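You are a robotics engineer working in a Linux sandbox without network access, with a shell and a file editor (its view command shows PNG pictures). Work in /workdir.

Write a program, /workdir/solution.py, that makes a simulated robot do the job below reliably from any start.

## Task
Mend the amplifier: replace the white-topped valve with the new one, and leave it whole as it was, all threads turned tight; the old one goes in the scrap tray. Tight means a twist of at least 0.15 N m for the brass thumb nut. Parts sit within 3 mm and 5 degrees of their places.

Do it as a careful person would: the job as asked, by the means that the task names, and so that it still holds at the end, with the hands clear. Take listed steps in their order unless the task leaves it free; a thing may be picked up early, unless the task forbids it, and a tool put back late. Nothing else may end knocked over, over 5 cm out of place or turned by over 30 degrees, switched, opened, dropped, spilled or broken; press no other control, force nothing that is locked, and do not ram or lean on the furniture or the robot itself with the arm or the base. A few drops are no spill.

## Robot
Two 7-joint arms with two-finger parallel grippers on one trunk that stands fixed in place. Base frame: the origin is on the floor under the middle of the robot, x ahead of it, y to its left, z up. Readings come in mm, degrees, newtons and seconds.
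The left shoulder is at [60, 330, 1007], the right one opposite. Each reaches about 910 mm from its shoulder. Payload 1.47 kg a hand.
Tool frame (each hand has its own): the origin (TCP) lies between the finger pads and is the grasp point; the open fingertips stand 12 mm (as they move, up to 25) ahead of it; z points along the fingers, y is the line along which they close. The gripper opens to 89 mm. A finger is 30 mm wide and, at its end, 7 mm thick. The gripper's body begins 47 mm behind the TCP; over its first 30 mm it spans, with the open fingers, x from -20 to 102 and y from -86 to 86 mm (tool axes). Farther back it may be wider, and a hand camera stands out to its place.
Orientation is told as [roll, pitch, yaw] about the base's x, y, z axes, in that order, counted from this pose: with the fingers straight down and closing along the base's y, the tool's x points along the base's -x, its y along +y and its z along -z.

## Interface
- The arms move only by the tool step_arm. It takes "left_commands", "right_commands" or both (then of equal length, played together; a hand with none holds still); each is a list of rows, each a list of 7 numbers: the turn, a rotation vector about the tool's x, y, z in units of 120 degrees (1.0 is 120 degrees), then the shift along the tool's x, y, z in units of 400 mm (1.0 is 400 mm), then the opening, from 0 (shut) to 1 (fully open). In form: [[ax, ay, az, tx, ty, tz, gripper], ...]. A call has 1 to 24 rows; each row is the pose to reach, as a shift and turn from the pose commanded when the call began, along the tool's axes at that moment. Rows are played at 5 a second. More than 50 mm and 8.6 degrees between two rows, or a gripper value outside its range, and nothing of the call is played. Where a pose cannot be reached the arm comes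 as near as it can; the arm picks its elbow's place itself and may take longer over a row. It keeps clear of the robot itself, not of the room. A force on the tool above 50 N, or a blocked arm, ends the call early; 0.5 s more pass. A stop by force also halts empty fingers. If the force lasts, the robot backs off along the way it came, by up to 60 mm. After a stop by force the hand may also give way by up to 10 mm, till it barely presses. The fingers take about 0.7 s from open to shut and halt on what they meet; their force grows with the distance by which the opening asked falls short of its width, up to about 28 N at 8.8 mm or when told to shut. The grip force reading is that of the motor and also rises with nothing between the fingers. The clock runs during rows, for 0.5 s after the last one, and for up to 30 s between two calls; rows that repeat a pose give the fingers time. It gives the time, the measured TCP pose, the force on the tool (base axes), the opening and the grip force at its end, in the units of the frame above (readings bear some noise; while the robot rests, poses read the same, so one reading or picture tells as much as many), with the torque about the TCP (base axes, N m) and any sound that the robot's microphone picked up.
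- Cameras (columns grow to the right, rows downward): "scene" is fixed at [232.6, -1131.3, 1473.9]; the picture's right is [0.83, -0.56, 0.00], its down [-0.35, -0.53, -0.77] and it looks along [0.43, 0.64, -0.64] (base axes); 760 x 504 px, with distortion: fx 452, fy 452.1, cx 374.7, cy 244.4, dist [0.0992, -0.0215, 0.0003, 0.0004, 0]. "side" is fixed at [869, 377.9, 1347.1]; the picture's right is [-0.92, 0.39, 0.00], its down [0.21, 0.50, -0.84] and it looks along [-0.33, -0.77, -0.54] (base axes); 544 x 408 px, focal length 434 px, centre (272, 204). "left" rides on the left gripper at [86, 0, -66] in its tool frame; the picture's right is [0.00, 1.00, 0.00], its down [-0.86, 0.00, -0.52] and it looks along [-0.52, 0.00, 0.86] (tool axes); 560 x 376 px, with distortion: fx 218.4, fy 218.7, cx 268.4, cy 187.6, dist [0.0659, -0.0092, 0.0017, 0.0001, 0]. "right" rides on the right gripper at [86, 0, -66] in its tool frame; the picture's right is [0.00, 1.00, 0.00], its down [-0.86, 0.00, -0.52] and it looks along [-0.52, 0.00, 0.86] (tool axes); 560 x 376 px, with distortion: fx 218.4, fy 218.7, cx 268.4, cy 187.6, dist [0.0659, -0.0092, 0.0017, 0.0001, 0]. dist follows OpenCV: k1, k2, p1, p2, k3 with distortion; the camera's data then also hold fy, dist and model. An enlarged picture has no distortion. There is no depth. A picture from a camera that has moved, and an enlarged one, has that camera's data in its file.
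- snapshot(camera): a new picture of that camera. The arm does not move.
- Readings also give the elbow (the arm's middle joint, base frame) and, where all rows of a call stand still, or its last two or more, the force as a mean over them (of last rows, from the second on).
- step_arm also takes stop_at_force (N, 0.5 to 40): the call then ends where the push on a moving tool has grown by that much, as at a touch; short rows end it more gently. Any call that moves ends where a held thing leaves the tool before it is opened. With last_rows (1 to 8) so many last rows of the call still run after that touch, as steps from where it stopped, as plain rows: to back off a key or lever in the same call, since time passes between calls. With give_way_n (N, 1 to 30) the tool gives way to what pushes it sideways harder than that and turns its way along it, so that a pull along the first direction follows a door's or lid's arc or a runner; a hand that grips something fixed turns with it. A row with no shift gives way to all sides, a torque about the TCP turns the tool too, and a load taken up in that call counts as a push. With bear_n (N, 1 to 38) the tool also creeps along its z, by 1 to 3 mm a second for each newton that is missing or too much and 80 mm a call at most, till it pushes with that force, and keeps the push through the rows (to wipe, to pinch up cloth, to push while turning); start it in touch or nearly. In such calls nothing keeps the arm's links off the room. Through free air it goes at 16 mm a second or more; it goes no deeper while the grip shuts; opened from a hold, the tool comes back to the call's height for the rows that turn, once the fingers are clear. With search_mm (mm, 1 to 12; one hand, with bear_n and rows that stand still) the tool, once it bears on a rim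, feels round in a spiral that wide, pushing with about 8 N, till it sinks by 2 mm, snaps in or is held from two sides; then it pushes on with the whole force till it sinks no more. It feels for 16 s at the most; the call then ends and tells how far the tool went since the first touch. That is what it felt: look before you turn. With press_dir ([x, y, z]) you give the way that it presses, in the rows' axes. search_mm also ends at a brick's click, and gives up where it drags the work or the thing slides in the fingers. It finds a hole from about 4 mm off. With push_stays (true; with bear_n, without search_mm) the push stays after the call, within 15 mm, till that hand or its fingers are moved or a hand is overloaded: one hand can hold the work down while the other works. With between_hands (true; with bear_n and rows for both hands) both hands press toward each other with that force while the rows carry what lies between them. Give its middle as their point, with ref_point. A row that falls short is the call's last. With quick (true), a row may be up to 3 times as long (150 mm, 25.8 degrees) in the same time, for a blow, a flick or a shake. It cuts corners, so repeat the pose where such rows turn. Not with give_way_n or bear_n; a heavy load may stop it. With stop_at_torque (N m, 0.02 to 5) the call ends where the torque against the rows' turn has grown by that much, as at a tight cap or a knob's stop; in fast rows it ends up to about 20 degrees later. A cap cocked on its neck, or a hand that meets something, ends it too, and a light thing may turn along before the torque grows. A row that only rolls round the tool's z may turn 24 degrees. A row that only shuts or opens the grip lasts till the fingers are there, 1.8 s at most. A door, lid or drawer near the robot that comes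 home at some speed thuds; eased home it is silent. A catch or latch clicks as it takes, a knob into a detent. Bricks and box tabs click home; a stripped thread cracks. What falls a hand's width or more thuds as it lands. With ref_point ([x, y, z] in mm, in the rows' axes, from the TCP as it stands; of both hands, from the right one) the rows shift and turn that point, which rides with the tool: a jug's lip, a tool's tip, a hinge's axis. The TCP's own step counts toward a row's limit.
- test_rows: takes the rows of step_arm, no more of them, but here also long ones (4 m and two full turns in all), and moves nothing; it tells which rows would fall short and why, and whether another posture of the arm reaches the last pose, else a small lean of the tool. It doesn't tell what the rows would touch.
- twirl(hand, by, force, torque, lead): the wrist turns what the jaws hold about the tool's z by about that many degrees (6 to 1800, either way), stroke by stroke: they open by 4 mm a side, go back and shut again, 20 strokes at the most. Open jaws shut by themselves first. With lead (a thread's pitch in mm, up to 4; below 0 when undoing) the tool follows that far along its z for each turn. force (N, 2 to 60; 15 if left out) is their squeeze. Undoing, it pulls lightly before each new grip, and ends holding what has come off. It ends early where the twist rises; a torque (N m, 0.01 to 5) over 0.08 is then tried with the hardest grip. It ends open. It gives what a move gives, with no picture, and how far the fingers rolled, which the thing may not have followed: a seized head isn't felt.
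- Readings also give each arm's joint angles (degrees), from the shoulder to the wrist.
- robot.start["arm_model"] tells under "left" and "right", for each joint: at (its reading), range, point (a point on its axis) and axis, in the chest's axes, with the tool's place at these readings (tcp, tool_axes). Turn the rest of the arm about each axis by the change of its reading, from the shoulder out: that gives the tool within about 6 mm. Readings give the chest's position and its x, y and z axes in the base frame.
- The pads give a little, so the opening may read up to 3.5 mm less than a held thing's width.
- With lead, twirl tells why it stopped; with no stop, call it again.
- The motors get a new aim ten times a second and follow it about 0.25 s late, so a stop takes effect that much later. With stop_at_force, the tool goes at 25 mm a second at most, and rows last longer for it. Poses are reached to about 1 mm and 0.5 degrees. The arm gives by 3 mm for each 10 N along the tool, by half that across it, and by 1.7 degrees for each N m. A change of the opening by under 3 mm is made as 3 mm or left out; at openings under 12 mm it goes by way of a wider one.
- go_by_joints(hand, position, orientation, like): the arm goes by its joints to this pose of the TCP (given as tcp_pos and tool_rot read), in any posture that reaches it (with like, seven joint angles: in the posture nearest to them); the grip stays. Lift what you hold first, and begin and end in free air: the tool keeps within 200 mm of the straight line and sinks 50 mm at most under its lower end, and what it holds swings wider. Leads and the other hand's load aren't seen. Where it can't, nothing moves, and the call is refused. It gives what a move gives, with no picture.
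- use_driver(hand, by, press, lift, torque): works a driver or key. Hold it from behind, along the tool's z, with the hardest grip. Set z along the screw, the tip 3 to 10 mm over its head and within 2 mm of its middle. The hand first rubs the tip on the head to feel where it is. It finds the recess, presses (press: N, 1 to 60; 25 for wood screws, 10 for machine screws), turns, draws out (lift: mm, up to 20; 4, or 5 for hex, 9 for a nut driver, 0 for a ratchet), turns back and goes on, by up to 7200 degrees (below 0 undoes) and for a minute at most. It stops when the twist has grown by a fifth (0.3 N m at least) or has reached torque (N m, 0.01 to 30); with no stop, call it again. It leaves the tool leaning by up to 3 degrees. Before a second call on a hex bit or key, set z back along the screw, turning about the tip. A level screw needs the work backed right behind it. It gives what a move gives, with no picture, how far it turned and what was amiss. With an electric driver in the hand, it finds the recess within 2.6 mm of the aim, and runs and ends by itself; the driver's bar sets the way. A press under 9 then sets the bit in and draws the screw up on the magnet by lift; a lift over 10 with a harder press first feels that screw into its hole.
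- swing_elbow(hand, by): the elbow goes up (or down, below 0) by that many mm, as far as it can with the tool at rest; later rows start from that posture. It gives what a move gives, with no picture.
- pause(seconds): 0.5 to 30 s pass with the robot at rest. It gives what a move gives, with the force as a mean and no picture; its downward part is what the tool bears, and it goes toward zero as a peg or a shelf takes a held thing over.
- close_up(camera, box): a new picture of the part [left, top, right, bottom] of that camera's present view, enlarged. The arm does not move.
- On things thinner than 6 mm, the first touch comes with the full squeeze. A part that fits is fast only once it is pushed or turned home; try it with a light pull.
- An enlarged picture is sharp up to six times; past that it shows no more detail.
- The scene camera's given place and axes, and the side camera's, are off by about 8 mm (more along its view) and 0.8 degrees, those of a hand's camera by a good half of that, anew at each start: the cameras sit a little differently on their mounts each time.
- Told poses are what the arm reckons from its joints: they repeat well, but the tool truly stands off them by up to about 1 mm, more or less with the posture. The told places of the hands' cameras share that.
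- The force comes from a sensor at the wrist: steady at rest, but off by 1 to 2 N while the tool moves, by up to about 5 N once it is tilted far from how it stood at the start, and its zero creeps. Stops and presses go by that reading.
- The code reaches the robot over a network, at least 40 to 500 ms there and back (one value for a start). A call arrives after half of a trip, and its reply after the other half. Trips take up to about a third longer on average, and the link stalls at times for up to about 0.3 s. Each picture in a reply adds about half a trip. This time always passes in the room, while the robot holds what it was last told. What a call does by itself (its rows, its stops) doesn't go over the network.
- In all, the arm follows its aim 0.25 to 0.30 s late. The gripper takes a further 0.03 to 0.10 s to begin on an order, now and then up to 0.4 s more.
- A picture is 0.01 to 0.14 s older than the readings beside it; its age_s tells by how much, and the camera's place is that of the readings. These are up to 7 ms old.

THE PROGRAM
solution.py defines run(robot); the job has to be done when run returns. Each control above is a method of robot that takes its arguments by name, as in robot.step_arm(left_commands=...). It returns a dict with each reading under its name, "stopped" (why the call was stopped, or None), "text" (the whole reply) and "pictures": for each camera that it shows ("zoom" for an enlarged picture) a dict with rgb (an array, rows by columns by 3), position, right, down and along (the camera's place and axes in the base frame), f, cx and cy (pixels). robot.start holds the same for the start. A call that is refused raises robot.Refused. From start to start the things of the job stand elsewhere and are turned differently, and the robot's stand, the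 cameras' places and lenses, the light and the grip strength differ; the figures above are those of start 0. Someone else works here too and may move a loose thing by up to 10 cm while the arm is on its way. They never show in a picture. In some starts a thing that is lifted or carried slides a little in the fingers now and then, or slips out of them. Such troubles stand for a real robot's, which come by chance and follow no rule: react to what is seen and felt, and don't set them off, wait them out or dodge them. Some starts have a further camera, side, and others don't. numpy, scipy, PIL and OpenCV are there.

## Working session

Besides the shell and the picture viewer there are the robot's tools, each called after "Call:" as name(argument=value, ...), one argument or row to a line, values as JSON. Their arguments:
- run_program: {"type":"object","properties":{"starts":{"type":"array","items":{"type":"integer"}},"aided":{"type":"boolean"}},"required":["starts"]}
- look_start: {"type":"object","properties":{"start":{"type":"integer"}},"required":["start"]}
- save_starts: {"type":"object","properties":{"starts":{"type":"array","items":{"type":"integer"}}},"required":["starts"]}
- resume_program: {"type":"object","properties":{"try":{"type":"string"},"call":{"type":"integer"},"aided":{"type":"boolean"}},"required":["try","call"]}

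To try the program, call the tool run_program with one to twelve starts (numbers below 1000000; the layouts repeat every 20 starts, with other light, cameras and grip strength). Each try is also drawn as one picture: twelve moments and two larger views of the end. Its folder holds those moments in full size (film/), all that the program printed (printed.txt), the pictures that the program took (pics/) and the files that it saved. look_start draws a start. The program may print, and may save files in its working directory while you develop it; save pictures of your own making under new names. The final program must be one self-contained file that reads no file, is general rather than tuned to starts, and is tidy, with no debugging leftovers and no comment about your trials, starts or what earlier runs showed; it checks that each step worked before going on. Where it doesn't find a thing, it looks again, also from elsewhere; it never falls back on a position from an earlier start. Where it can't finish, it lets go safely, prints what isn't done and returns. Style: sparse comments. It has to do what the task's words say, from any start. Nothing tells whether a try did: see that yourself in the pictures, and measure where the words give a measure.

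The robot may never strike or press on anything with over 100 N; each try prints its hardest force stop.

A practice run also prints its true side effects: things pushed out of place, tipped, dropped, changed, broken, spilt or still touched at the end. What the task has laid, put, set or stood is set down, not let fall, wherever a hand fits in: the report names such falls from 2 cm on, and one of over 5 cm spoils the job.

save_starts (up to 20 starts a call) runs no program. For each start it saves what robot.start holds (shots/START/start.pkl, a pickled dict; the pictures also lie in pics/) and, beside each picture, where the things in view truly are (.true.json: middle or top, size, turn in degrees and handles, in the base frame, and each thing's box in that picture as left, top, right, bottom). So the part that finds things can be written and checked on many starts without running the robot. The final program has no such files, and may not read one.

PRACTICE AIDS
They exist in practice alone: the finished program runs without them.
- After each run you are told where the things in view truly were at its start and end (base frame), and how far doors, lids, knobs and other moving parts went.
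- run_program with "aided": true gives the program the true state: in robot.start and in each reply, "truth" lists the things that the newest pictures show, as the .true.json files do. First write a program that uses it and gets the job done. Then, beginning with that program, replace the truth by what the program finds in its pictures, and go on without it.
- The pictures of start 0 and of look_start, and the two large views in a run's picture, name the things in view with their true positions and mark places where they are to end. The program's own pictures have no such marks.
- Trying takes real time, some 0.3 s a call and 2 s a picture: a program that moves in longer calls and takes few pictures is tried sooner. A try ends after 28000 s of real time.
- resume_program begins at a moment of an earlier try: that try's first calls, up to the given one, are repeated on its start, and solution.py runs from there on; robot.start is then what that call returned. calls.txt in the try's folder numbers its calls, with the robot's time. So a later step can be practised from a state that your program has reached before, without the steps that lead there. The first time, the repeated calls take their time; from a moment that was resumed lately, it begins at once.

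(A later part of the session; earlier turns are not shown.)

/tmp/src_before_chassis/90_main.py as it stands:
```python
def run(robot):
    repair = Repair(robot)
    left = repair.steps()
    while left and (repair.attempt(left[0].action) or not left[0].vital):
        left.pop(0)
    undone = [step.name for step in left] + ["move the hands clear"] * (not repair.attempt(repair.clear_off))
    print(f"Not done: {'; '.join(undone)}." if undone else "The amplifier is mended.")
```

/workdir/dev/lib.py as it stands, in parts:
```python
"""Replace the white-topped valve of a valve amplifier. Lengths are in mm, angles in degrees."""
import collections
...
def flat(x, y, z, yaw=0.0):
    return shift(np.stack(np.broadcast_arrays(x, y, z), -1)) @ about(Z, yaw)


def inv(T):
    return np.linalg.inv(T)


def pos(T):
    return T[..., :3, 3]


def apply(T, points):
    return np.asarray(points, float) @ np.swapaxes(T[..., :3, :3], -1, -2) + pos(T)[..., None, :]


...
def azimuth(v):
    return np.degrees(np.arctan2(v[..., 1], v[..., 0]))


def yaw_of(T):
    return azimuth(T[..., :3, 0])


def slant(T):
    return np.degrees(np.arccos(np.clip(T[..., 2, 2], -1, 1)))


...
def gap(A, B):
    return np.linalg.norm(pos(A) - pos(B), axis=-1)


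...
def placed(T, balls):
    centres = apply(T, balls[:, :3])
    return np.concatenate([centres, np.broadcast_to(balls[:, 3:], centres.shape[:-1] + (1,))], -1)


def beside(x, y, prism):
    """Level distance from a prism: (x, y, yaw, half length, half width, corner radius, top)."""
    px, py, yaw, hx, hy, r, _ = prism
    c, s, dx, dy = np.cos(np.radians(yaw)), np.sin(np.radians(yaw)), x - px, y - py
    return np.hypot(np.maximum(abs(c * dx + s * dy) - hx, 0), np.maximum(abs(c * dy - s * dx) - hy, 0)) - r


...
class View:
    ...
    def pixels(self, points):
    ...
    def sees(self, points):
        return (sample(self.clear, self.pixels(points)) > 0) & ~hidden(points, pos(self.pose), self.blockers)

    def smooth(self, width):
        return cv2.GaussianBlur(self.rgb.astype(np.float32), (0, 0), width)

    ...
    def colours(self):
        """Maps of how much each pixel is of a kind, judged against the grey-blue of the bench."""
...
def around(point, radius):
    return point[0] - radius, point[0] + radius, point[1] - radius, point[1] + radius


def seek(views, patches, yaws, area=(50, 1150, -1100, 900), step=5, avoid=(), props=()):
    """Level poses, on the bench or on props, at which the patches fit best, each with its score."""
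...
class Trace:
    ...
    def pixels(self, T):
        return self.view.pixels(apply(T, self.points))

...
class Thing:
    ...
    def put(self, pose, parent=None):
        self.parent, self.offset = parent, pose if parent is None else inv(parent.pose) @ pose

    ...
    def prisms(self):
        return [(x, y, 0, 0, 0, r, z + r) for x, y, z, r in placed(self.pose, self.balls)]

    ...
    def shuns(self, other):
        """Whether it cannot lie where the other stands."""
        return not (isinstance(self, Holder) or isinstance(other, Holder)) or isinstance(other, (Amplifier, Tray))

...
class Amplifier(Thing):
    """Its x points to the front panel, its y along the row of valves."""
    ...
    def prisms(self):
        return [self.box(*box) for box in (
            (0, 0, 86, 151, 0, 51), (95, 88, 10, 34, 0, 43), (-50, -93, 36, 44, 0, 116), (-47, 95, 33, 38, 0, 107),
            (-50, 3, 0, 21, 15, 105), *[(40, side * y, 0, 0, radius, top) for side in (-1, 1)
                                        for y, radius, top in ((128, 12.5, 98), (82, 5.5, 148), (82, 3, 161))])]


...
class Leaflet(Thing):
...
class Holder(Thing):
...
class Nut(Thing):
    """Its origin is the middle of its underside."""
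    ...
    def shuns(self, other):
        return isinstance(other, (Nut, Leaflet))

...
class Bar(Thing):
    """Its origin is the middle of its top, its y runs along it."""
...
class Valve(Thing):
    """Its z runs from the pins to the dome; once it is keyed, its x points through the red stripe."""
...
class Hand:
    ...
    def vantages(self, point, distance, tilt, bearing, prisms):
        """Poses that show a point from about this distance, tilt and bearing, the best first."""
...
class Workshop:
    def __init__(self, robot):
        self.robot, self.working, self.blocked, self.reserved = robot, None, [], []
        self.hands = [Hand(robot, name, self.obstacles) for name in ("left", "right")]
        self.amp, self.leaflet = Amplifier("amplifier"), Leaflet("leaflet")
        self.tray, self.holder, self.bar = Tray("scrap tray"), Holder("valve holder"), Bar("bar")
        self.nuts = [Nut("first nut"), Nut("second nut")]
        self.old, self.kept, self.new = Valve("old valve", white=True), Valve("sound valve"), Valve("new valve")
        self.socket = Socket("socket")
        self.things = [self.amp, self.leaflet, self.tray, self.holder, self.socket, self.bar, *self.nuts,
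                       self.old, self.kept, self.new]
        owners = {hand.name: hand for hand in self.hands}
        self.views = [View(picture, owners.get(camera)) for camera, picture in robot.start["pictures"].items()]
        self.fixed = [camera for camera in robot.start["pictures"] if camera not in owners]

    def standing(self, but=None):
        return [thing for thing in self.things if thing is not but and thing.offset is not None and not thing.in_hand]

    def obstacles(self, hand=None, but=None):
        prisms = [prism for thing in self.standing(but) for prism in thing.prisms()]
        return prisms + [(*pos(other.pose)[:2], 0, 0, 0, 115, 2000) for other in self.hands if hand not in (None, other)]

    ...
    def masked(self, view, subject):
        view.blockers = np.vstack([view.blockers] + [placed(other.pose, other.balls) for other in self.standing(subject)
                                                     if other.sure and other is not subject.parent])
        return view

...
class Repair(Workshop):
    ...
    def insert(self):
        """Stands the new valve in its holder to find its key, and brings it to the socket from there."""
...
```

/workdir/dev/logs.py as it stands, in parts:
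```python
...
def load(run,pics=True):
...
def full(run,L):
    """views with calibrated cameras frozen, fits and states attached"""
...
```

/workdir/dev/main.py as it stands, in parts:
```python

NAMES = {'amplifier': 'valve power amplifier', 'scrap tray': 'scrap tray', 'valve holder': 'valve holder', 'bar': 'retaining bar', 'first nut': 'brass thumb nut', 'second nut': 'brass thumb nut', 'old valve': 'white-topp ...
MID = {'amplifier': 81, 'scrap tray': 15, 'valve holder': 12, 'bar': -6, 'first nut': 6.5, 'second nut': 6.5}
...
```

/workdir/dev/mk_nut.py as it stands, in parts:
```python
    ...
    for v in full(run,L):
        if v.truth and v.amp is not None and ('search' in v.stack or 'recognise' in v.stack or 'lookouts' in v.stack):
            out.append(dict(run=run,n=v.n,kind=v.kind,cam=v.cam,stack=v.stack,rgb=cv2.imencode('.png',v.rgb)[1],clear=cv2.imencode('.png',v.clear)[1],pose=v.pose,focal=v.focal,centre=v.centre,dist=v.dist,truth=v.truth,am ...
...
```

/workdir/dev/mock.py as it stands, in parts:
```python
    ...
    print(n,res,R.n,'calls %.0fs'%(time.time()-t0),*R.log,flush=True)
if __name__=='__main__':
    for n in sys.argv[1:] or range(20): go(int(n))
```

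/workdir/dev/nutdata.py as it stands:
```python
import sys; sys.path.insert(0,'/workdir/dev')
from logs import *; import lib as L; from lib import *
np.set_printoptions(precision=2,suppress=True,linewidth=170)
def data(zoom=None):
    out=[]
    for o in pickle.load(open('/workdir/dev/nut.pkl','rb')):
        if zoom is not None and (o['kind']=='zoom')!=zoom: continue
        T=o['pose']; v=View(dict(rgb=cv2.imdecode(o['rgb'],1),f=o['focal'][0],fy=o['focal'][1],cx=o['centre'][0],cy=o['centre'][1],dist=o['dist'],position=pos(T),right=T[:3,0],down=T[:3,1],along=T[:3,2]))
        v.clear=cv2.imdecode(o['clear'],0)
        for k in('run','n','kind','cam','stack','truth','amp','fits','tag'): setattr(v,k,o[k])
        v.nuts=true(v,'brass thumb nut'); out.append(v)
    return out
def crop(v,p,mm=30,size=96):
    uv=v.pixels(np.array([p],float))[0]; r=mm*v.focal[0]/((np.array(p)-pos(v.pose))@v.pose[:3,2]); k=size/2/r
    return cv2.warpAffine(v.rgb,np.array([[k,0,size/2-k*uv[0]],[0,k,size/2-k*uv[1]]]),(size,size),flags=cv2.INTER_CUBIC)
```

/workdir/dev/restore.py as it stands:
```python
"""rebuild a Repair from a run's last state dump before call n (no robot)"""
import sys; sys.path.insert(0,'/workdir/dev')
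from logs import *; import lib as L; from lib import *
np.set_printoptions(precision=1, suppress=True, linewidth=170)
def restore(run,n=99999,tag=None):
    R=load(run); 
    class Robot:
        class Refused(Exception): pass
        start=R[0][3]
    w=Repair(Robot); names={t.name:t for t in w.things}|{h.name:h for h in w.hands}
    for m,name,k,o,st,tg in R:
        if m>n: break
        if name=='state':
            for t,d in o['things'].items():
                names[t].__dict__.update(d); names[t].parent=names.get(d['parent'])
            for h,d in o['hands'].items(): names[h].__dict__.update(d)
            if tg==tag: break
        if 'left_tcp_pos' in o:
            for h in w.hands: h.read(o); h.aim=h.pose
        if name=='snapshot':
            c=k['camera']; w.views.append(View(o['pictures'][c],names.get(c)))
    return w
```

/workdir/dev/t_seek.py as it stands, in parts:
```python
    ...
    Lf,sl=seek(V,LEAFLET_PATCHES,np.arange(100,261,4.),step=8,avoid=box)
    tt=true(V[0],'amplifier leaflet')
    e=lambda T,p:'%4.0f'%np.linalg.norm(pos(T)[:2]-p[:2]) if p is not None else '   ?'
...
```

View /workdir/dev/a.png

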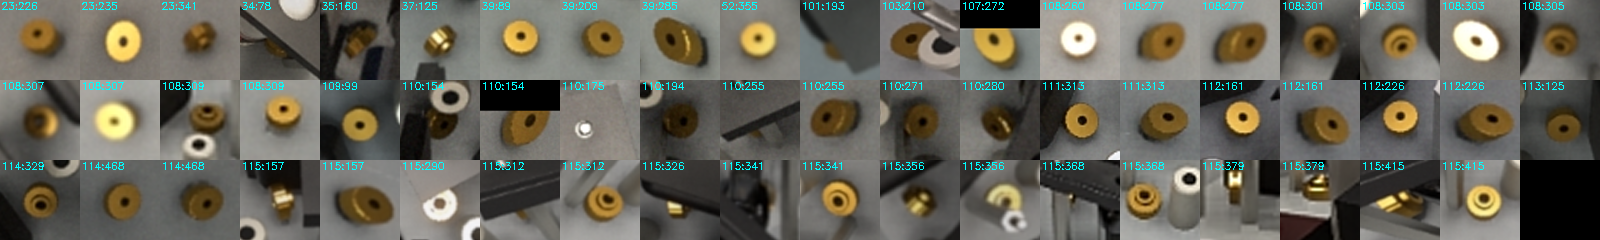

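```bash
cd /workdir && grep -v "^#" runs/037_start108/trace.txt | awk '$1>=296 && $1<=312' | cut -c1-130; cat > dev/t_nseek.py <<'E'
import sys; sys.path.insert(0,'/workdir/dev')
from nutdata import *
def scene(v,me):
    """things as the program would know them"""
    amp=Amplifier('a'); amp.put(v.amp); things=[amp]
    for t in v.truth:
        if t is me or 'centre' not in t: continue
        c=np.array(t['centre'])
        if t['name']=='brass thumb nut': o=Nut('n'); o.put(flat(*c[:2],c[2]-6.5))
        elif t['name']=='retaining bar': o=Bar('b'); o.put(flat(*c[:2],c[2]+6,t['yaw']-90))
        elif t['name'] in('valve','white-topped valve') and t['tilt']<10: o=Valve('v'); o.put(flat(*c))
        elif t['name']=='valve holder': o=Holder('h'); o.put(flat(*c[:2],740,t['yaw']))
        elif t['name']=='amplifier leaflet': o=Leaflet('l'); o.put(flat(*c[:2],740,t['yaw']-90))
        else: continue
        things.append(o)
    return things
if __name__=='__main__':
  seen=set(); good=n=0
  for v in data(False):
    for t in v.nuts:
        p=np.array(t['centre']); key=(v.run,tuple(p//6),tuple(pos(v.pose)//40))
        if p[2]<870 and v.sees(p[None])[0] and key not in seen and ('lookouts' in v.stack):
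            seen.add(key); nut=Nut('n'); things=scene(v,t); avoid=[];props=[]
            for o in things: (avoid if nut.shuns(o) else props).extend(o.prisms())
            v.blockers=np.vstack([placed(o.pose,o.balls) for o in things])
            top=list(itertools.islice(seek([v],nut.patches,nut.turns,around(p,280),3,avoid,props),6))
            d=[np.linalg.norm(pos(T)[:2]-p[:2]) for T,s in top]; k=next((i for i,x in enumerate(d) if x<14),None)
            n+=1; good+=k==0 and top[0][1]>.3
            if not(k==0 and top[0][1]>.45): print(v.run[9:],v.n,v.cam[0],np.round(apply(inv(v.amp),[p])[0]),t['tilt'],'seen',v.sees(p[None])[0],'rank',k,None if k is None else '%.2f'%top[k][1],'| top %.2f'%top[0][1],np.round(apply(inv(v.amp),[pos(top[0][0])])[0]),'2nd %.2f'%top[1][1])
  print(good,n)
E
python -W ignore dev/t_nseek.py
```

```text
296 686 step_ r lift<pick<fetch<screw_on<fasten<<lambda> [693.1 -71.9 928.5] [0.0 0.3 103.9] F [0.2 0.4 0.2] T [-0.07 0.03 0.0] o 
298 688 step_ r set_jaws<recover [693.1 -71.9 928.5] [0.0 0.3 103.9] F [0.1 0.4 0.2] T [-0.07 0.01 0.0] o 34.0  
299 690 step_ r glide<recover [692.8 -72.1 958.9] [0.0 0.3 103.9] F [0.2 0.4 0.0] T [-0.08 0.02 0.0] o 34.0 {'_force': 25} 
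300 692 step_ r glide<arch<travel<<genexpr><face<lookouts [654.9 -101.4 963.1] [-10.5 13.3 88.3] F [-0.2 0.2 0.2] T [-0.03 -0.02 -
302 699 go_by r travel<<genexpr><face<lookouts<search<find [669.9 12.3 955.9] [14.4 4.5 -113.0] F [0.2 0.0 0.5] T [-0.02 0.06 -0.0
304 706 go_by r travel<<genexpr><face<lookouts<search<find [689.4 -162.3 975.6] [-5.1 1.7 100.6] F [0.2 0.4 0.2] T [-0.06 0.03 -0.
306 712 go_by r travel<<genexpr><face<lookouts<search<find [700.8 -55.0 1060.6] [1.9 21.2 -146.9] F [0.3 0.2 1.1] T [-0.07 0.09 -0
308 723 go_by r travel<park<switch<use<glances<recognise [315.6 -465.9 1157.1] [-0.2 0.5 152.1] F [-0.2 0.8 -0.1] T [-0.11 -0.02 0
310 739 go_by r travel<<genexpr><face<glances<recognise<sear [756.1 -660.5 835.5] [20.4 22.6 -124.3] F [-0.1 -0.2 1.6] T [-0.02 0.
311 741 step_ r glide<travel<<genexpr><face<glances<recognis [755.5 -660.9 800.2] [20.5 22.5 -124.4] F [0.3 0.0 1.9] T [-0.04 0.17
34 78 l [35. 66. 59.] 30 seen False rank None None | top 0.52 [ 46. -70. 150.] 2nd 0.30
37 125 r [131.  53.  11.] 90 seen True rank 1 0.71 | top 0.87 [ 53. -74. 150.] 2nd 0.71
101 193 r [-131. -224.    6.] 0 seen False rank 2 0.27 | top 0.31 [-92.  10.   0.] 2nd 0.29
108 260 l [ 145. -124.    6.] 0 seen True rank 2 0.34 | top 0.34 [ 96. 111.  43.] 2nd 0.34
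108 303 r [ 151. -202.    6.] 0 seen True rank 0 0.42 | top 0.42 [ 146. -203.    0.] 2nd 0.40
110 154 r [ 25. -87.  59.] 32 seen True rank 1 0.43 | top 0.48 [  42. -119.   98.] 2nd 0.43
110 175 r [ 25. -87.  59.] 32 seen False rank 2 0.30 | top 0.34 [  59. -101.   51.] 2nd 0.34
110 255 r [ 25. -87.  59.] 32 seen True rank None None | top 0.52 [ -22. -341.    0.] 2nd 0.36
110 280 r [ 25. -87.  59.] 32 seen True rank 0 0.42 | top 0.42 [ 17. -84.  51.] 2nd 0.30
115 290 r [49. 99. 56.] 180 seen True rank 3 0.29 | top 0.31 [-19. 117. 107.] 2nd 0.31
115 312 r [   2. -108.   61.] 90 seen False rank None None | top 0.54 [57. 91. 51.] 2nd 0.31
115 326 r [   2. -108.   61.] 90 seen True rank 0 0.33 | top 0.33 [   6. -109.   51.] 2nd 0.30
115 341 r [   2. -108.   61.] 90 seen False rank None None | top 0.46 [ 45. 112.  51.] 2nd 0.41
115 356 r [46. 99. 56.] 180 seen True rank 1 0.38 | top 0.38 [247. 263.   0.] 2nd 0.38
115 368 s [   2. -108.   61.] 90 seen False rank None None | top 0.96 [57. 91. 51.] 2nd 0.34
115 368 s [46. 99. 56.] 180 seen True rank None None | top 0.94 [60. 92. 51.] 2nd 0.34
115 379 s [   2. -108.   61.] 90 seen True rank None None | top 0.41 [21. 89. 51.] 2nd 0.36
115 379 s [46. 99. 56.] 180 seen True rank None None | top 0.74 [32. 91. 51.] 2nd 0.62
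115 415 r [   2. -108.   61.] 90 seen False rank 0 0.41 | top 0.41 [   9. -111.   51.] 2nd 0.37
40 55
```

```bash
cd /workdir && cat > /tmp/r.py <<'E'
import sys; sys.path.insert(0,'/workdir/dev')
from restore import *
w=restore('037_start108',299,'tighten the second nut')
for t in w.things: print(t.name,t.sure,t.parent and t.parent.name,apply(inv(w.amp.pose),[pos(t.pose)])[0],yaw_of(t.pose)-yaw_of(w.amp.pose))
V={v.n:v for v in full('037_start108',L)}
nut=w.nuts[1]
avoid=[];props=[]
for other in w.standing(nut):
    if other.sure: (avoid if nut.shuns(other) else props).extend(other.prisms())
p=apply(w.amp.pose,[[4,-70,51]])[0]
print([round(float(beside(*p[:2],q))) for q in avoid],[round(float(beside(*p[:2],q))) for q in props])
for n in (301,303,305,307):
    v=w.masked(V[n],nut)
    for T,s in itertools.islice(seek([v],nut.patches,nut.turns,around(p,220),3,avoid,props),2): print(n,apply(inv(w.amp.pose),[pos(T)])[0],'%.2f'%s)
for h in w.hands:
  for side,more in((180,0),(60,12)): print(h.name,len(h.vantages(p,160,30+more,side+azimuth(p-h.chain.shoulder),w.obstacles(h))))
E
python -W ignore /tmp/r.py
```

```text
amplifier True None [0. 0. 0.] 0.0
leaflet True None [-232.2 -175.7    0. ] 8.03248475030125
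scrap tray True None [ 171.7 -417.     0. ] -49.819372055941486
valve holder True None [-26.8 238.4   0. ] -153.23859445682598
socket True amplifier [ 38.5  36.8 100. ] 2.842170943040401e-14
bar True amplifier [ 38.6   0.1 150. ] -0.35802042162535486
first nut True None [ 149.4 -201.9    0. ] -159.96751524969875
second nut True None [ 140.8 -120.6    0. ] -159.96751524969875
old valve True scrap tray [ 171.  -420.7   19.4] -109.81937205594153
sound valve True amplifier [ 40. -36. 100.] 0.0
new valve True socket [ 40.3  37.8 100. ] 0.3868410485883089
[134, 165, 197, 228, 260, 291, 184] [0, 148, 18, 128, 60, 56, 32, 35, 189, 151, 153, 318, 425, 357, 318, 319, 265, 285, 95, 15, 406, 389, 379, 369, 359, 349, 39, 32, 35, 35, 35, 35, 103, 96, 99, 99, 99, 99]
301 [  7.4 -67.7  51. ] 0.77
301 [-92.6  14.    0. ] 0.34
303 [  5.6 -71.5  51. ] 0.81
303 [ -17.7 -121.5  116. ] 0.31
305 [  0.8 -66.9  51. ] 0.79
305 [-91.4  71.9   0. ] 0.31
307 [  5.6 -71.5  51. ] 0.84
307 [ -50.2 -146.2   51. ] 0.34
left 0
left 0
right 0
right 0
```

```bash
cd /workdir && cat > /tmp/s.py <<'E'
import sys; sys.path.insert(0,'/workdir/dev')
from nutdata import *
rows=[];ims=[]
for v in data(True):
    f=[f for f in v.fits if 'nut' in f['thing']]
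    if not f: continue
    f=f[-1]; c=apply(f['pose'],[[0,0,6.5]])[0]; t=min(v.nuts,key=lambda t:np.linalg.norm(c-t['centre']),default=None)
    e=np.linalg.norm(c-t['centre']) if t else 999
    if f['sup']<.5: continue
    hull=cv2.convexHull(v.pixels(apply(f['pose'],Nut.rims)).astype(np.int32)); inside=cv2.fillConvexPoly(np.zeros_like(v.clear),hull,1)
    k=int(5*v.focal[0]/gap(v.pose,f['pose'])); d=cv2.distanceTransform(1-inside,cv2.DIST_L2,3); rim_=(d>k*.3)&(d<k)
    rgb=np.log(np.median(v.smooth(.8)[inside>0],0)+10)
    b=v.colours['brass']
    rows.append((e>12,v.run[9:],v.n,'e %.0f'%e,'tilt %.0f/%s'%(slant(f['pose']),t and t['tilt']),'sup %.2f'%f['sup'],'in %.2f out %.2f'%(b[inside>0].mean(),b[rim_].mean()),'r %.2f y %.2f l %.1f'%(rgb[0]-rgb[1],rgb[1]-rgb[2],rgb.mean())))
for r in sorted(rows): print(*r[1:])
E
python -W ignore /tmp/s.py
```

```text
108 281 e 1 tilt 0/0 sup 0.94 in 0.87 out 0.00 r 0.33 y 0.86 l 3.4
109 102 e 2 tilt 0/0 sup 0.96 in 0.81 out 0.00 r 0.09 y 0.75 l 5.3
110 283 e 5 tilt 32/32 sup 0.72 in 0.68 out 0.00 r 0.27 y 0.82 l 3.7
111 315 e 2 tilt 23/27 sup 0.98 in 0.90 out 0.01 r 0.27 y 0.82 l 4.7
112 163 e 2 tilt 0/0 sup 0.99 in 0.91 out 0.00 r 0.26 y 0.78 l 4.8
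112 228 e 2 tilt 0/0 sup 0.99 in 0.91 out 0.00 r 0.27 y 0.77 l 4.7
113 127 e 3 tilt 0/0 sup 0.93 in 0.91 out 0.00 r 0.24 y 0.82 l 3.8
114 332 e 2 tilt 180/180 sup 0.78 in 0.09 out 0.00 r 0.01 y 0.21 l 5.5
115 161 e 2 tilt 90/90 sup 0.72 in 0.56 out 0.00 r 0.22 y 0.47 l 4.3
115 296 e 4 tilt 180/180 sup 0.88 in 0.88 out 0.00 r 0.27 y 0.80 l 4.8
115 417 e 4 tilt 180/180 sup 0.91 in 0.88 out 0.01 r 0.25 y 0.78 l 4.9
23 344 e 2 tilt 90/90 sup 0.83 in 0.77 out 0.00 r 0.29 y 0.77 l 3.9
34 80 e 1 tilt 0/0 sup 0.97 in 0.85 out 0.00 r 0.28 y 0.86 l 4.6
35 148 e 1 tilt 0/180 sup 0.70 in 0.86 out 0.00 r 0.34 y 0.87 l 3.9
35 164 e 8 tilt 90/58 sup 0.65 in 0.84 out 0.23 r 0.27 y 0.85 l 3.9
37 128 e 2 tilt 0/0 sup 0.98 in 0.90 out 0.00 r 0.21 y 0.85 l 5.0
39 91 e 1 tilt 0/0 sup 0.92 in 0.92 out 0.00 r 0.23 y 0.77 l 4.3
52 358 e 2 tilt 0/0 sup 0.96 in 0.92 out 0.00 r 0.28 y 0.77 l 4.2
108 266 e 218 tilt 90/0 sup 0.60 in 0.00 out 0.00 r 0.24 y 0.05 l 3.8
108 312 e 581 tilt 103/180 sup 0.63 in 0.76 out 0.10 r 0.24 y 1.25 l 4.8
108 328 e 541 tilt 75/180 sup 0.71 in 0.72 out 0.10 r 0.22 y 1.03 l 5.1
108 349 e 536 tilt 60/180 sup 0.85 in 0.70 out 0.11 r 0.26 y 1.26 l 4.5
108 359 e 473 tilt 60/180 sup 0.63 in 0.58 out 0.11 r -0.65 y 0.61 l 4.5
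108 369 e 538 tilt 115/180 sup 0.60 in 0.73 out 0.08 r 0.24 y 1.27 l 4.8
108 431 e 457 tilt 118/0 sup 0.63 in 0.74 out 0.09 r 0.23 y 1.26 l 4.8
108 446 e 496 tilt 61/0 sup 0.63 in 0.75 out 0.11 r 0.24 y 1.24 l 4.6
108 463 e 404 tilt 90/0 sup 0.52 in 0.61 out 0.10 r -0.75 y 0.61 l 4.6
108 466 e 404 tilt 48/0 sup 0.81 in 0.48 out 0.09 r -0.41 y 0.55 l 4.3
108 476 e 489 tilt 61/0 sup 0.65 in 0.73 out 0.10 r 0.24 y 1.22 l 4.6
108 492 e 481 tilt 76/0 sup 0.75 in 0.73 out 0.11 r 0.22 y 1.02 l 5.0
108 516 e 408 tilt 77/0 sup 0.65 in 0.72 out 0.11 r -0.77 y 0.63 l 4.6
108 537 e 459 tilt 62/0 sup 0.85 in 0.73 out 0.14 r 0.26 y 1.32 l 4.5
108 555 e 476 tilt 62/0 sup 0.86 in 0.69 out 0.11 r 0.27 y 1.11 l 4.6
108 575 e 473 tilt 59/0 sup 0.86 in 0.69 out 0.09 r 0.27 y 1.16 l 4.6
108 585 e 474 tilt 80/0 sup 0.75 in 0.78 out 0.10 r 0.25 y 1.43 l 4.5
108 601 e 400 tilt 90/0 sup 0.53 in 0.61 out 0.11 r -0.75 y 0.61 l 4.7
108 610 e 475 tilt 77/0 sup 0.73 in 0.81 out 0.12 r 0.20 y 1.02 l 5.1
108 627 e 471 tilt 90/0 sup 0.63 in 0.66 out 0.10 r 0.20 y 0.98 l 5.1
108 643 e 470 tilt 90/0 sup 0.59 in 0.68 out 0.12 r 0.18 y 0.95 l 5.1
108 647 e 471 tilt 67/0 sup 0.76 in 0.78 out 0.10 r 0.26 y 1.09 l 4.6
108 657 e 473 tilt 111/0 sup 0.59 in 0.78 out 0.09 r 0.24 y 1.29 l 4.9
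108 660 e 469 tilt 60/0 sup 0.71 in 0.65 out 0.09 r 0.27 y 1.06 l 4.6
108 669 e 471 tilt 90/0 sup 0.57 in 0.82 out 0.15 r 0.26 y 1.55 l 4.6
108 672 e 473 tilt 64/0 sup 0.77 in 0.79 out 0.13 r 0.23 y 1.15 l 4.2
108 686 e 470 tilt 90/0 sup 0.60 in 0.68 out 0.12 r 0.19 y 0.97 l 5.1
110 156 e 106 tilt 90/32 sup 0.52 in 0.00 out 0.00 r -0.12 y -0.25 l 3.7
110 159 e 112 tilt 90/32 sup 0.63 in 0.00 out 0.00 r 0.07 y 0.08 l 3.9
110 186 e 73 tilt 123/32 sup 0.60 in 0.01 out 0.13 r 0.05 y 0.07 l 5.0
110 196 e 105 tilt 90/32 sup 0.58 in 0.00 out 0.00 r -0.11 y -0.23 l 3.6
110 199 e 112 tilt 90/32 sup 0.63 in 0.00 out 0.00 r 0.06 y 0.08 l 3.9
110 236 e 101 tilt 118/32 sup 0.80 in 0.00 out 0.00 r 0.04 y 0.06 l 3.1
110 257 e 208 tilt 90/32 sup 0.53 in 0.00 out 0.00 r 0.22 y 0.05 l 3.6
110 263 e 171 tilt 90/32 sup 0.59 in 0.00 out 0.00 r 0.21 y 0.05 l 3.6
110 273 e 104 tilt 90/32 sup 0.56 in 0.00 out 0.00 r 0.04 y 0.06 l 3.3
110 277 e 107 tilt 90/32 sup 0.58 in 0.45 out 0.00 r 0.25 y 0.60 l 3.8
115 294 e 64 tilt 90/180 sup 0.54 in 0.00 out 0.00 r -0.00 y -0.02 l 4.2
```

```bash
cd /workdir && cat dev/t_map.py; for s in 110 111 113 115; do echo "== $s"; grep "^#" runs/037_start$s/trace.txt | grep -A22 DROP | grep -v "held\|let go" | cut -c1-150 | head -20; done
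```

```text
"""where on the chassis can a fallen nut be taken?"""
import sys; sys.path.insert(0,'/workdir/dev')
from mock import *
n=int(sys.argv[1]); R,w=setup(n); w.survey(); w.gather()
for h in w.hands: h.calibrated=True
nut=w.nuts[1]; w.nuts[0].put(flat(300,600,BENCH))
for stage in ('full','bar off, old out'):
    if stage!='full': w.bar.put(flat(300,900,BENCH+12)); w.old.put(flat(300,-900,BENCH+12))
    print(stage); pr=w.obstacles(but=nut)
    rows=[]
    for x in range(-20,30,7):
        row=''
        for lie in (np.eye(4),up(13)@DOWN):
            for y in range(-140,146,12):
                T=w.amp.pose@flat(x,y,51)@lie
                if min(beside(*pos(T)[:2],p) for p in pr if p[6]>BENCH+56 and p[6]!=BENCH+150)<11: row+='#'; continue
                nut.put(T); g,c=nut.grips(T); P=nut.places()
                k=min((h.access(P[:,None]@g,nut.gape,pr)+c).min() for h in w.hands)
                row+='.' if k<np.inf else 'X'
            row+='   '
        print('%4d'%x,row,flush=True)
== 110
# DROP take off the second nut -107 -> ([25.0, -87.0, 59.0], 32) ([-14.0, -331.0, 6.0], 0)
# SETBACK the second nut slipped out of the fingers
# fit amplifier reach 7 sup 0.84 moved [0. 0. 0.] err [0.3 0.1 0. ] yaw -75.2/-75.0 tilt 0.0/0 0.4s
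# perched second nut 1 False err [17.8 25.1 -1.5] yaw 3.2/120.0 tilt 0.0/32 2.5s
# fit second nut reach 14 sup 0.52 moved [16.3 -6.2 11.7] err [ 20.4 -15.6 102.7] yaw 18.0/120.0 tilt 90.0/32 12.5s
# fit second nut reach 3 sup 0.52 moved [0. 0. 0.] err [ 20.4 -15.5 102.7] yaw 18.0/120.0 tilt 90.0/32 0.2s
# fit second nut reach 14 sup 0.63 moved [ 17.5 -22.8   0. ] err [ 32.3 -30.4 102.7] yaw -90.0/120.0 tilt 90.0/32 15.4s
# fit second nut reach 3 sup 0.63 moved [-0. -0.  0.] err [ 32.3 -30.4 102.7] yaw -90.0/120.0 tilt 90.0/32 0.4s
# route second nut 21.0 ('right', 'lean 45', array([-18.,   0.,  15.]), 'goal', array([ 600., -560.,  751.]), 'tilt 20') 4.0s
# fit second nut reach 7 sup 0.25 moved [ 1.1 -6.8  3.7] err [ 33.3 -39.  107.4] yaw -13.1/120.0 tilt 81.2/32 0.3s
# SETBACK the second nut is no longer in its place
# fit amplifier reach 7 sup 0.81 moved [0. 0. 0.] err [0.3 0.1 0. ] yaw -75.2/-75.0 tilt 0.0/0 0.6s
# perched second nut 1 False err [ 32.3 -30.4 102.7] yaw -13.1/120.0 tilt 90.0/32 3.3s
# fit second nut reach 14 sup 0.42 moved [19.7 -8.6 11.7] err [-18.6   0.9   3.7] yaw -162.0/120.0 tilt 90.0/32 17.8s
# fit second nut reach 3 sup 0.42 moved [0.4 0.6 0. ] err [-18.7   1.4   3.7] yaw -162.0/120.0 tilt 90.0/32 0.3s
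# fit second nut reach 14 sup 0.44 moved [9.9 3.2 0. ] err [-1.9  0.2  3.7] yaw 126.0/120.0 tilt 90.0/32 19.5s
# fit second nut reach 3 sup 0.45 moved [0. 0. 0.] err [-1.8  0.3  3.7] yaw 126.0/120.0 tilt 90.0/32 0.3s
# fit second nut reach 14 sup 0.57 moved [ -3.6 -14.6  16.5] err [-34.5  33.1  52. ] yaw 90.2/120.0 tilt 122.4/32 18.7s
# fit second nut reach 3 sup 0.60 moved [-1.1  0.1  1.9] err [-35.5  33.1  53.9] yaw 90.2/120.0 tilt 122.8/32 0.9s
# fit second nut reach 14 sup 0.39 moved [ 5.1 15.  -6.7] err [-23.8  42.   48.8] yaw 18.0/120.0 tilt 90.0/32 18.3s
== 111
# DROP tighten the second nut -95 -> ([-1.0, -96.0, 59.0], 27) ([173.0, 50.0, 6.0], 0)
# SETBACK the second nut slipped out of the fingers
# fit second nut reach 14 sup 0.98 moved [-4.  -0.8  3.1] err [-2.1  1.2  1. ] yaw -89.2/126.0 tilt 24.2/27 20.2s
# fit second nut reach 3 sup 0.98 moved [-0.  -0.2 -0.4] err [-2.   1.1  0.7] yaw -89.1/126.0 tilt 23.1/27 0.8s
# route second nut inf None 1.2s
# route second nut 16.9 ('left', 'lean 20', array([-3., -0., 34.]), 'goal', array([740., 240., 740.]), 'tilt 0') 1.6s
# route bar 5.6 ('left', 'lean 0', array([ 0.,  0., 14.]), 'goal', array([680., 320., 752.]), 'tilt 0') 4.2s
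# fit bar reach 7 sup 0.90 moved [-0.1  0.1  0. ] err [-0.1  0.4  0. ] yaw -49.1/-49.0 tilt 0.0/0 0.7s
# fit bar reach 20 sup 0.80 moved [0.2 0.2 0. ] err [-0.8  0.2  0. ] yaw 15.1/15.0 tilt 0.0/0 0.5s
# route second nut 16.9 ('left', 'lean 20', array([-3., -0., 34.]), 'goal', array([740., 240., 740.]), 'tilt 0') 1.2s
# fit second nut reach 7 sup 1.00 moved [3.3 0.9 0.5] err [0.6 1.2 0.7] yaw -42.2/126.0 tilt 33.0/27 0.8s
# SETBACK the second nut needs another grip
# route second nut inf None 1.0s
# route second nut inf None 1.1s
# route second nut inf None 1.1s
# SETBACK the second nut could not be laid on the bench
# route second nut inf None 1.0s
# route second nut inf None 0.8s
# route second nut inf None 0.8s
# SETBACK the second nut could not be laid on the bench
== 113
# DROP take off the first nut -77 -> ([39.0, -81.0, 157.0], 0) ([3.0, -78.0, 56.0], 0)
# SETBACK the first nut slipped out of the fingers
# fit amplifier reach 7 sup 0.91 moved [ 2.6 -2.8  0. ] err [ 1.7 -2.3  0. ] yaw -89.8/-90.0 tilt 0.0/0 0.6s
# perched first nut 1 False err [ 1.5 -1.2  1.5] yaw 111.5/-63.0 tilt 0.0/0 3.0s
# fit first nut reach 14 sup 0.93 moved [-4.8  3.5  0. ] err [ 1.6 -1.7  1.5] yaw 90.0/-63.0 tilt 0.0/0 0.1s
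# fit first nut reach 3 sup 0.93 moved [-0.  0.  0.] err [ 1.6 -1.7  1.5] yaw 90.0/-63.0 tilt 0.0/0 0.1s
# route first nut inf None 0.6s
# SETBACK the first nut could not be laid on the bench
# route first nut inf None 0.5s
# SETBACK the first nut could not be laid on the bench
# route first nut inf None 0.7s
# SETBACK the first nut could not be laid on the bench
# route first nut inf None 0.4s
# SETBACK the first nut could not be laid on the bench
# route first nut inf None 0.4s
# SETBACK the first nut could not be laid on the bench
# ===== take off the second nut
# wrench right lean 0 52.0 348.0 0.3s
# fit second nut reach 7 sup 0.72 moved [-0.2  0.7  0. ] err [ 1.2 -1.7 -0.5] yaw -37.8/-104.0 tilt 0.0/0 0.1s
# route second nut 7.5 ('right', 'lean 0', array([ 0., -0., 27.]), 'goal', array([660.,  40., 740.]), 'tilt 0') 0.1s
== 115
# DROP tighten the nuts 110 -> ([-2.0, -109.0, 62.0], 90) ([49.0, 99.0, 56.0], 180)
# SETBACK the first nut slipped out of the fingers
# fit first nut reach 14 sup 0.57 moved [ 0.2 30.5 11.7] err [19.7 60.3  6.7] yaw 18.0/165.0 tilt 90.0/180 15.5s
# fit first nut reach 3 sup 0.54 moved [-0.   0.1  0. ] err [19.5 60.3  6.7] yaw 18.0/165.0 tilt 90.0/180 0.2s
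# fit first nut reach 14 sup 0.87 moved [-8.1  6.1 13. ] err [-2.1 -2.8  1.5] yaw 90.0/165.0 tilt 180.0/180 0.4s
# fit first nut reach 3 sup 0.88 moved [0. 0. 0.] err [-2.1 -2.8  1.5] yaw 90.0/165.0 tilt 180.0/180 0.1s
# route first nut inf None 0.7s
# route first nut 54.0 ('right', 'lean 160', array([ 21.,   0., -17.]), 'goal', array([ 720., -440.,  753.]), 'tilt 180') 1.1s
# route bar 8.1 ('right', 'lean 0', array([ 0.,  0., 14.]), 'goal', array([ 620., -740.,  752.]), 'tilt 0') 5.6s
# fit bar reach 7 sup 0.35 moved [-2.6 -6.3  0. ] err [-20.2 -21.2   7. ] yaw -59.2/-41.0 tilt 0.0/29 0.7s
# SETBACK the bar is no longer in its place
# route first nut inf None 0.5s
# route first nut 54.0 ('right', 'lean 160', array([ 21.,   0., -17.]), 'goal', array([ 720., -440.,  753.]), 'tilt 180') 0.9s
# fit amplifier reach 7 sup 0.71 moved [0. 0. 0.] err [-0.1 -1.4  0. ] yaw -58.9/-58.0 tilt 0.0/0 0.6s
# perched bar 1 False err [-17.6 -14.9   7. ] yaw -58.5/-41.0 tilt 0.0/29 2.3s
# fit bar reach 3 sup 0.18 moved [-0.1  0.   0. ] err [ 113.1   -8.5 -131. ] yaw -65.7/-41.0 tilt 0.0/29 0.4s
# fit bar reach 3 sup 0.28 moved [-3.1  1.   0. ] err [ 102.5   -8.  -131. ] yaw -58.9/-41.0 tilt 0.0/29 0.2s
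# fit bar reach 3 sup 0.13 moved [-1.3 -2.4  0. ] err [  49.1   85.3 -131. ] yaw -62.0/-41.0 tilt 0.0/29 0.1s
# fit bar reach 3 sup 0.28 moved [2.1 0.3 0. ] err [  48.3   67.7 -131. ] yaw -58.9/-41.0 tilt 0.0/29 0.3s
# fit bar reach 3 sup 0.09 moved [ 0.6 -0.6  0. ] err [ -64.3  -20.9 -131. ] yaw -110.2/-41.0 tilt 0.0/29 0.3s
```

```bash
cd /workdir && for s in 109 114; do echo "== $s"; grep -B9 -A8 "SETBACK the bar is no longer" runs/037_start$s/trace.txt | sed -E 's/ T \[[^]]*\]//' | cut -c1-190 | head -24; done; echo; grep -B32 "DROP" runs/037_start115/trace.txt | sed -E 's/ T \[[^]]*\]//' | cut -c1-170 | grep -v "twist\|regrip" | tail -22
```

```text
== 109
# stripe -0.3488469529272322 -115.97050362236064 err [-1.3  0.3  0. ] yaw -115.6/-116.0 tilt 0.6/1
# ===== put the bar back
# route bar 1.1 ('right', 'lean 0', array([-0., -0., 14.]), 'goal', array([ 544., -413.,  890.]), 'tilt 0') 0.1s
249 590 step_ r glide<travel<take<pick<fetch [475.5 -396.9 971.9] [-41.2 60.9 93.2] F [-0.2 -0.3 0.1] o 43.2  
250 592 step_ r glide<travel<take<pick<fetch [475.7 -466.4 1007.8] [-41.3 60.8 93.2] F [-0.2 -0.4 0.2] o 43.2  
251 595 go_by r travel<take<pick<fetch<refit_bar [359.7 -721.3 845.6] [0.0 0.0 164.7] F [-0.1 -0.4 0.5] o 43.2  
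252 596 step_ r glide<travel<take<pick<fetch<refit_bar [359.8 -721.1 810.6] [0.0 0.0 164.7] F [-0.1 -0.3 0.8] o 43.2  
253 598 step_ r set_jaws<take<pick<fetch<refit_bar [359.8 -721.1 810.8] [0.0 0.1 164.7] F [-0.1 -0.2 0.6] o 58.3  
# fit bar reach 7 sup 0.58 moved [-0.   0.2  0. ] err [-0.3 -0.2  0. ] yaw 164.9/165.0 tilt 0.0/0 0.7s
# SETBACK the bar is no longer in its place
255 600 step_ r set_jaws<recover [359.8 -721.1 810.8] [0.0 0.1 164.7] F [-0.1 -0.3 0.5] o 70.4  
256 602 step_ r glide<recover [359.8 -721.8 841.0] [0.0 0.1 164.7] F [0.0 -0.2 0.4] o 70.4 {'_force': 25} 
257 607 go_by r travel<<genexpr><face<lookouts<search<find [330.5 -692.9 939.2] [10.3 13.4 -98.6] F [-0.3 -0.1 0.5] o 70.4  
259 615 go_by r travel<<genexpr><face<glances<recognise<sear [385.6 -679.4 840.9] [0.0 31.1 58.7] F [0.0 -0.4 0.2] o 70.4  
# fit bar reach 3 sup 0.78 moved [-0.  0.  0.] err [-0.6  1.   0. ] yaw 164.9/165.0 tilt 0.0/0 0.3s
# route bar 1.1 ('right', 'lean 0', array([-0., -0., 14.]), 'goal', array([ 544., -413.,  890.]), 'tilt 0') 0.1s
261 621 go_by r travel<take<pick<fetch<refit_bar [359.9 -720.4 811.4] [-0.1 -0.1 165.0] F [-0.2 -0.3 0.4] o 70.4  
262 622 step_ r set_jaws<take<pick<fetch<refit_bar [359.8 -720.4 811.3] [-0.1 -0.1 165.0] F [-0.3 -0.3 0.3] o 58.3  
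== 114
458 1092 step_ l set_jaws<let_go<lay<store<screw_on<fasten [569.0 711.6 769.1] [0.2 -37.2 -45.3] F [0.0 -0.5 -0.1] o 33.6  
459 1094 step_ l glide<let_go<lay<store<screw_on [549.5 730.4 804.8] [0.3 -37.1 -45.3] F [0.0 -0.3 -0.2] o 33.6  
# let go ('first nut', 'err [10.  -6.   0.5] yaw 90.0/66.0 tilt 0.0/0')
# fit first nut reach 20 sup 0.86 moved [-7.   4.4  0. ] err [ 3.  -1.6  0.5] yaw 90.0/66.0 tilt 0.0/0 0.2s
# route bar 1.2 ('left', 'lean 0', array([ 0.,  0., 14.]), 'goal', array([637., 305., 890.]), 'tilt 0') 0.1s
461 1096 step_ l glide<travel<take<pick<fetch [549.4 729.8 840.1] [0.3 -37.1 -45.3] F [-0.1 -0.5 -0.4] o 33.6  
462 1098 go_by l travel<take<pick<fetch<refit_bar<screw_on [500.8 540.3 810.5] [0.0 0.1 -135.3] F [-0.3 0.0 -0.3] o 33.6  
463 1100 step_ l set_jaws<take<pick<fetch<refit_bar<screw_on< [500.7 540.6 811.4] [0.1 0.0 -135.2] F [-0.2 0.0 -0.1] o 57.5  
# fit bar reach 7 sup 0.11 moved [-1.5 -9.2  0. ] err [33.1 50.2  0. ] yaw 45.9/45.0 tilt 0.0/0 0.6s
# SETBACK the bar is no longer in its place
465 1103 step_ l set_jaws<recover [500.7 540.6 811.4] [0.1 0.0 -135.2] F [-0.2 0.0 -0.2] o 69.6  
466 1105 step_ l glide<recover [500.7 540.7 841.2] [0.1 0.0 -135.2] F [-0.1 -0.1 -0.4] o 69.6 {'_force': 25} 
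467 1110 go_by l travel<<genexpr><face<lookouts<search<find [467.6 517.5 938.5] [10.1 13.1 -20.4] F [-0.2 0.0 -0.3] o 69.6  
469 1119 go_by l travel<<genexpr><face<glances<recognise<sear [446.3 533.2 840.9] [0.0 30.9 132.8] F [-0.2 -0.3 -0.1] o 69.6  
# fit bar reach 3 sup 0.90 moved [-3.8 -3.8  0. ] err [-0.3  0.8  0. ] yaw 45.0/45.0 tilt 0.0/0 0.3s
# route bar 1.3 ('left', 'lean 0', array([ 0.,  0., 14.]), 'goal', array([637., 305., 890.]), 'tilt 0') 0.1s
471 1124 go_by l travel<take<pick<fetch<refit_bar<screw_on [466.4 482.4 810.7] [0.0 -0.1 -135.2] F [-0.2 0.1 -0.2] o 69.6  
472 1126 step_ l set_jaws<take<pick<fetch<refit_bar<screw_on< [466.2 482.5 810.6] [0.0 -0.1 -134.8] F [-0.2 0.2 -0.1] o 57.5  

272 635 step_ r glide<recover [658.0 -213.8 1102.7] [-0.6 0.0 121.9] F [0.0 -0.1 -0.3] o 88.5 {'_force': 25} 
# route second nut inf None 0.2s
# route second nut inf None 0.2s
# route second nut inf None 0.2s
# SETBACK the second nut could not be laid on the bench
# ===== tighten the nuts
273 638 step_ r set_jaws<recover [658.0 -213.8 1102.8] [-0.6 0.0 121.9] F [0.0 0.0 -0.2] o 88.5  
# wrench right lean 0 8.0 300.0 0.7s
# route first nut 3.8 ('right', 'lean 0', array([ 0., -0., 26.]), 'goal', array([ 702., -279.,  896.]), 'tilt 0') 0.1s
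274 643 go_by r travel<take<pick<fetch<screw_on<fasten [720.7 -440.0 846.7] [-0.2 -0.1 -135.0] F [0.2 -0.2 -0.1] o 88.5  
275 644 step_ r glide<travel<take<pick<fetch<screw_on [721.2 -440.4 811.5] [0.1 0.0 -135.0] F [0.3 -0.2 0.0] o 88.5  
276 646 step_ r set_jaws<take<pick<fetch<screw_on<fasten<<la [721.2 -440.4 811.5] [0.1 0.0 -135.0] F [0.2 -0.1 -0.1] o 34.5  
# fit first nut reach 7 sup 0.97 moved [0.2 0.1 0. ] err [-0.9 -2.1  0.5] yaw 135.0/-5.0 tilt 0.0/0 0.1s
278 648 step_ r glide<take<pick<fetch<screw_on<fasten [721.4 -440.5 806.7] [0.1 0.0 -135.0] F [0.2 -0.3 -0.2] o 34.5  
279 650 step_ r glide<take<pick<fetch<screw_on<fasten [721.1 -439.9 766.7] [0.1 0.0 -135.0] F [0.1 -0.1 -0.1] o 34.5 {'_force': 6} 
280 651 step_ r set_jaws<take<pick<fetch<screw_on<fasten<<la [721.1 -439.9 766.7] [0.1 0.0 -135.0] F [0.1 0.0 -0.1] o 23.1  
281 654 step_ r lift<lift<pick<fetch<screw_on<fasten [720.9 -439.8 811.4] [0.1 0.0 -135.0] F [0.3 0.0 -0.6] o 23.1 {'_force': 22} 
282 657 step_ r glide<arch<travel<lift<pick<fetch [744.7 -287.7 959.0] [0.1 0.2 -77.6] F [0.3 0.0 -0.4] o 23.1  
283 658 step_ r glide<lift<pick<fetch<screw_on<fasten [744.8 -287.7 929.0] [0.1 0.2 -77.7] F [0.4 -0.1 -0.1] o 23.1  
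284 660 step_ r lift<pick<fetch<screw_on<fasten<<lambda> [744.9 -287.8 928.9] [0.1 0.2 -77.7] F [0.3 -0.1 0.0] o 39.9  heard: thud
285 662 step_ r lift<pick<fetch<screw_on<fasten<<lambda> [744.9 -287.8 928.9] [0.1 0.2 -77.7] F [0.3 0.0 0.0] o 0.0  
# DROP tighten the nuts 110 -> ([-2.0, -109.0, 62.0], 90) ([49.0, 99.0, 56.0], 180)
```

```bash
cd /workdir && grep -A22 "===== put the bar back" runs/037_start115/trace.txt | sed -E 's/ T \[[^]]*\]//' | cut -c1-200 | tail -16; python - <<'E'
import sys; sys.path.insert(0,'/workdir/dev')
from logs import *
last=None
for n,name,k,o,st,tag in load('037_start115',False):
    for t in o.get('truth') or []:
        if t['name']=='retaining bar' and (t['centre'],t['tilt'])!=last and n>255: last=t['centre'],t['tilt']; print(n,last,t['yaw'])
E
grep -v "^#" runs/037_start115/trace.txt | awk '$1>=286 && $1<=300' | sed -E 's/ T \[[^]]*\]//' | cut -c1-200
```

```text
250 582 step_ r glide<take<pick<fetch<refit_bar [619.6 -740.8 765.9] [0.0 -0.2 89.0] F [0.2 -0.2 0.1] o 58.5 {'_force': 6} 
251 584 step_ r set_jaws<take<pick<fetch<refit_bar [619.5 -740.7 766.0] [0.0 -0.1 89.0] F [0.0 0.0 0.0] o 39.3  
252 587 step_ r lift<lift<pick<fetch<refit_bar [619.1 -740.5 811.2] [0.0 -0.1 89.0] F [0.3 -0.2 -0.9] o 39.3 {'_force': 22} 
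253 589 go_by r travel<overlook<aim_at<refit_bar [622.9 -280.8 963.8] [0.1 0.1 121.0] F [0.0 -0.2 -0.8] o 38.7  
# fit amplifier reach 7 sup 0.89 moved [0. 0. 0.] err [-0.1 -1.4  0. ] yaw -58.9/-58.0 tilt 0.0/0 0.6s
255 592 step_ r glide<arch<travel<carry<aim_at [658.2 -210.8 948.5] [0.0 0.1 120.9] F [0.1 -0.1 -0.9] o 38.7  
# held bar err [ 1.  -2.5  4.5] yaw -58.9/-59.0 tilt 0.2/0
256 593 step_ r glide<touch<seat<refit_bar [658.7 -211.3 928.8] [0.1 0.1 120.9] F [0.2 -0.2 -0.7] o 38.7 {'_force': 8} 
257 594 step_ r touch<seat<refit_bar [658.8 -211.2 929.0] [0.1 0.1 120.9] F [0.2 -0.1 -0.7] o 38.7  
258 596 step_ r glide<touch<seat<refit_bar [659.1 -210.7 922.8] [0.1 0.1 120.9] F [0.1 -0.1 0.3] o 38.7 {'_force': 4} stopped in row 4 (right hand): force
259 601 step_ r press<seat<refit_bar [659.6 -212.7 908.9] [-0.6 0.0 121.9] F [0.3 0.0 0.0] o 38.7 {'bear_n': 6, 'rch_mm': 4} the right tool went since the first touch: [0.6, -1.7, -13.9] | stopped in 
260 602 step_ r set_jaws<let_go<refit_bar [659.6 -212.7 908.8] [-0.6 0.0 121.9] F [0.4 0.0 -0.1] o 58.5  
261 603 step_ r glide<let_go<refit_bar [659.9 -212.9 953.9] [-0.6 0.0 121.9] F [0.3 -0.1 -0.3] o 58.5  
# let go ('bar', 'err [ 0.1 -1.8 -0. ] yaw -58.9/-58.0 tilt 0.0/0')
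# fit bar reach 3 sup 0.85 moved [-0.7  0.9  0. ] err [-0.6 -0.9 -0. ] yaw -58.5/-58.0 tilt 0.0/0 0.3s
# ===== tighten the second nut
256 ([657.0, -208.0, 904.0], 0) -59.0
258 ([658.0, -207.0, 898.0], 0) -59.0
259 ([658.0, -209.0, 884.0], 1) -58.0
260 ([658.0, -209.0, 884.0], 0) -58.0
298 ([675.0, -195.0, 877.0], 29) -41.0
287 663 step_ r set_jaws<recover [744.9 -287.8 928.9] [0.1 0.2 -77.7] F [0.3 -0.1 0.1] o 33.9  
288 665 step_ r glide<recover [745.4 -287.4 958.7] [0.1 0.2 -77.7] F [0.3 -0.1 -0.1] o 33.9 {'_force': 25} 
289 668 step_ r glide<arch<travel<<genexpr><face<lookouts [716.2 -340.7 933.5] [11.3 34.0 -80.5] F [0.2 -0.2 0.3] o 33.9  
291 672 go_by r travel<<genexpr><face<glances<recognise [738.1 -432.4 904.8] [33.1 15.7 -118.1] F [0.3 -0.6 0.2] o 33.9  
292 674 go_by r travel<<genexpr><face<glances<recognise [613.1 -295.7 977.6] [41.1 60.7 -113.3] F [0.1 0.0 0.4] o 33.9  
293 675 step_ r glide<travel<<genexpr><face<glances<recognis [612.9 -295.7 867.6] [41.2 60.7 -113.1] F [-0.1 -0.2 0.5] o 33.9  
295 694 step_ r glide<arch<travel<<genexpr><face<glances [637.1 -332.1 846.8] [25.8 55.0 -129.8] F [-0.1 0.2 0.5] o 33.9  
297 708 step_ r glide<travel<take<pick<store [566.8 -331.7 882.2] [25.8 55.0 -129.8] F [0.2 -0.3 0.2] o 33.9  
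298 712 go_by r travel<take<pick<store<take_off_bar<screw_on [657.1 -210.1 1019.5] [-0.1 -0.2 121.6] F [0.3 -0.3 0.2] o 33.9  
299 713 step_ r glide<travel<take<pick<store<take_off_bar [657.7 -210.4 949.0] [0.0 -0.2 121.6] F [0.4 -0.2 -0.1] o 33.9  
300 715 step_ r set_jaws<take<pick<store<take_off_bar<screw_ [657.7 -210.4 949.0] [-0.1 -0.2 121.6] F [0.4 -0.2 -0.1] o 57.9  
```

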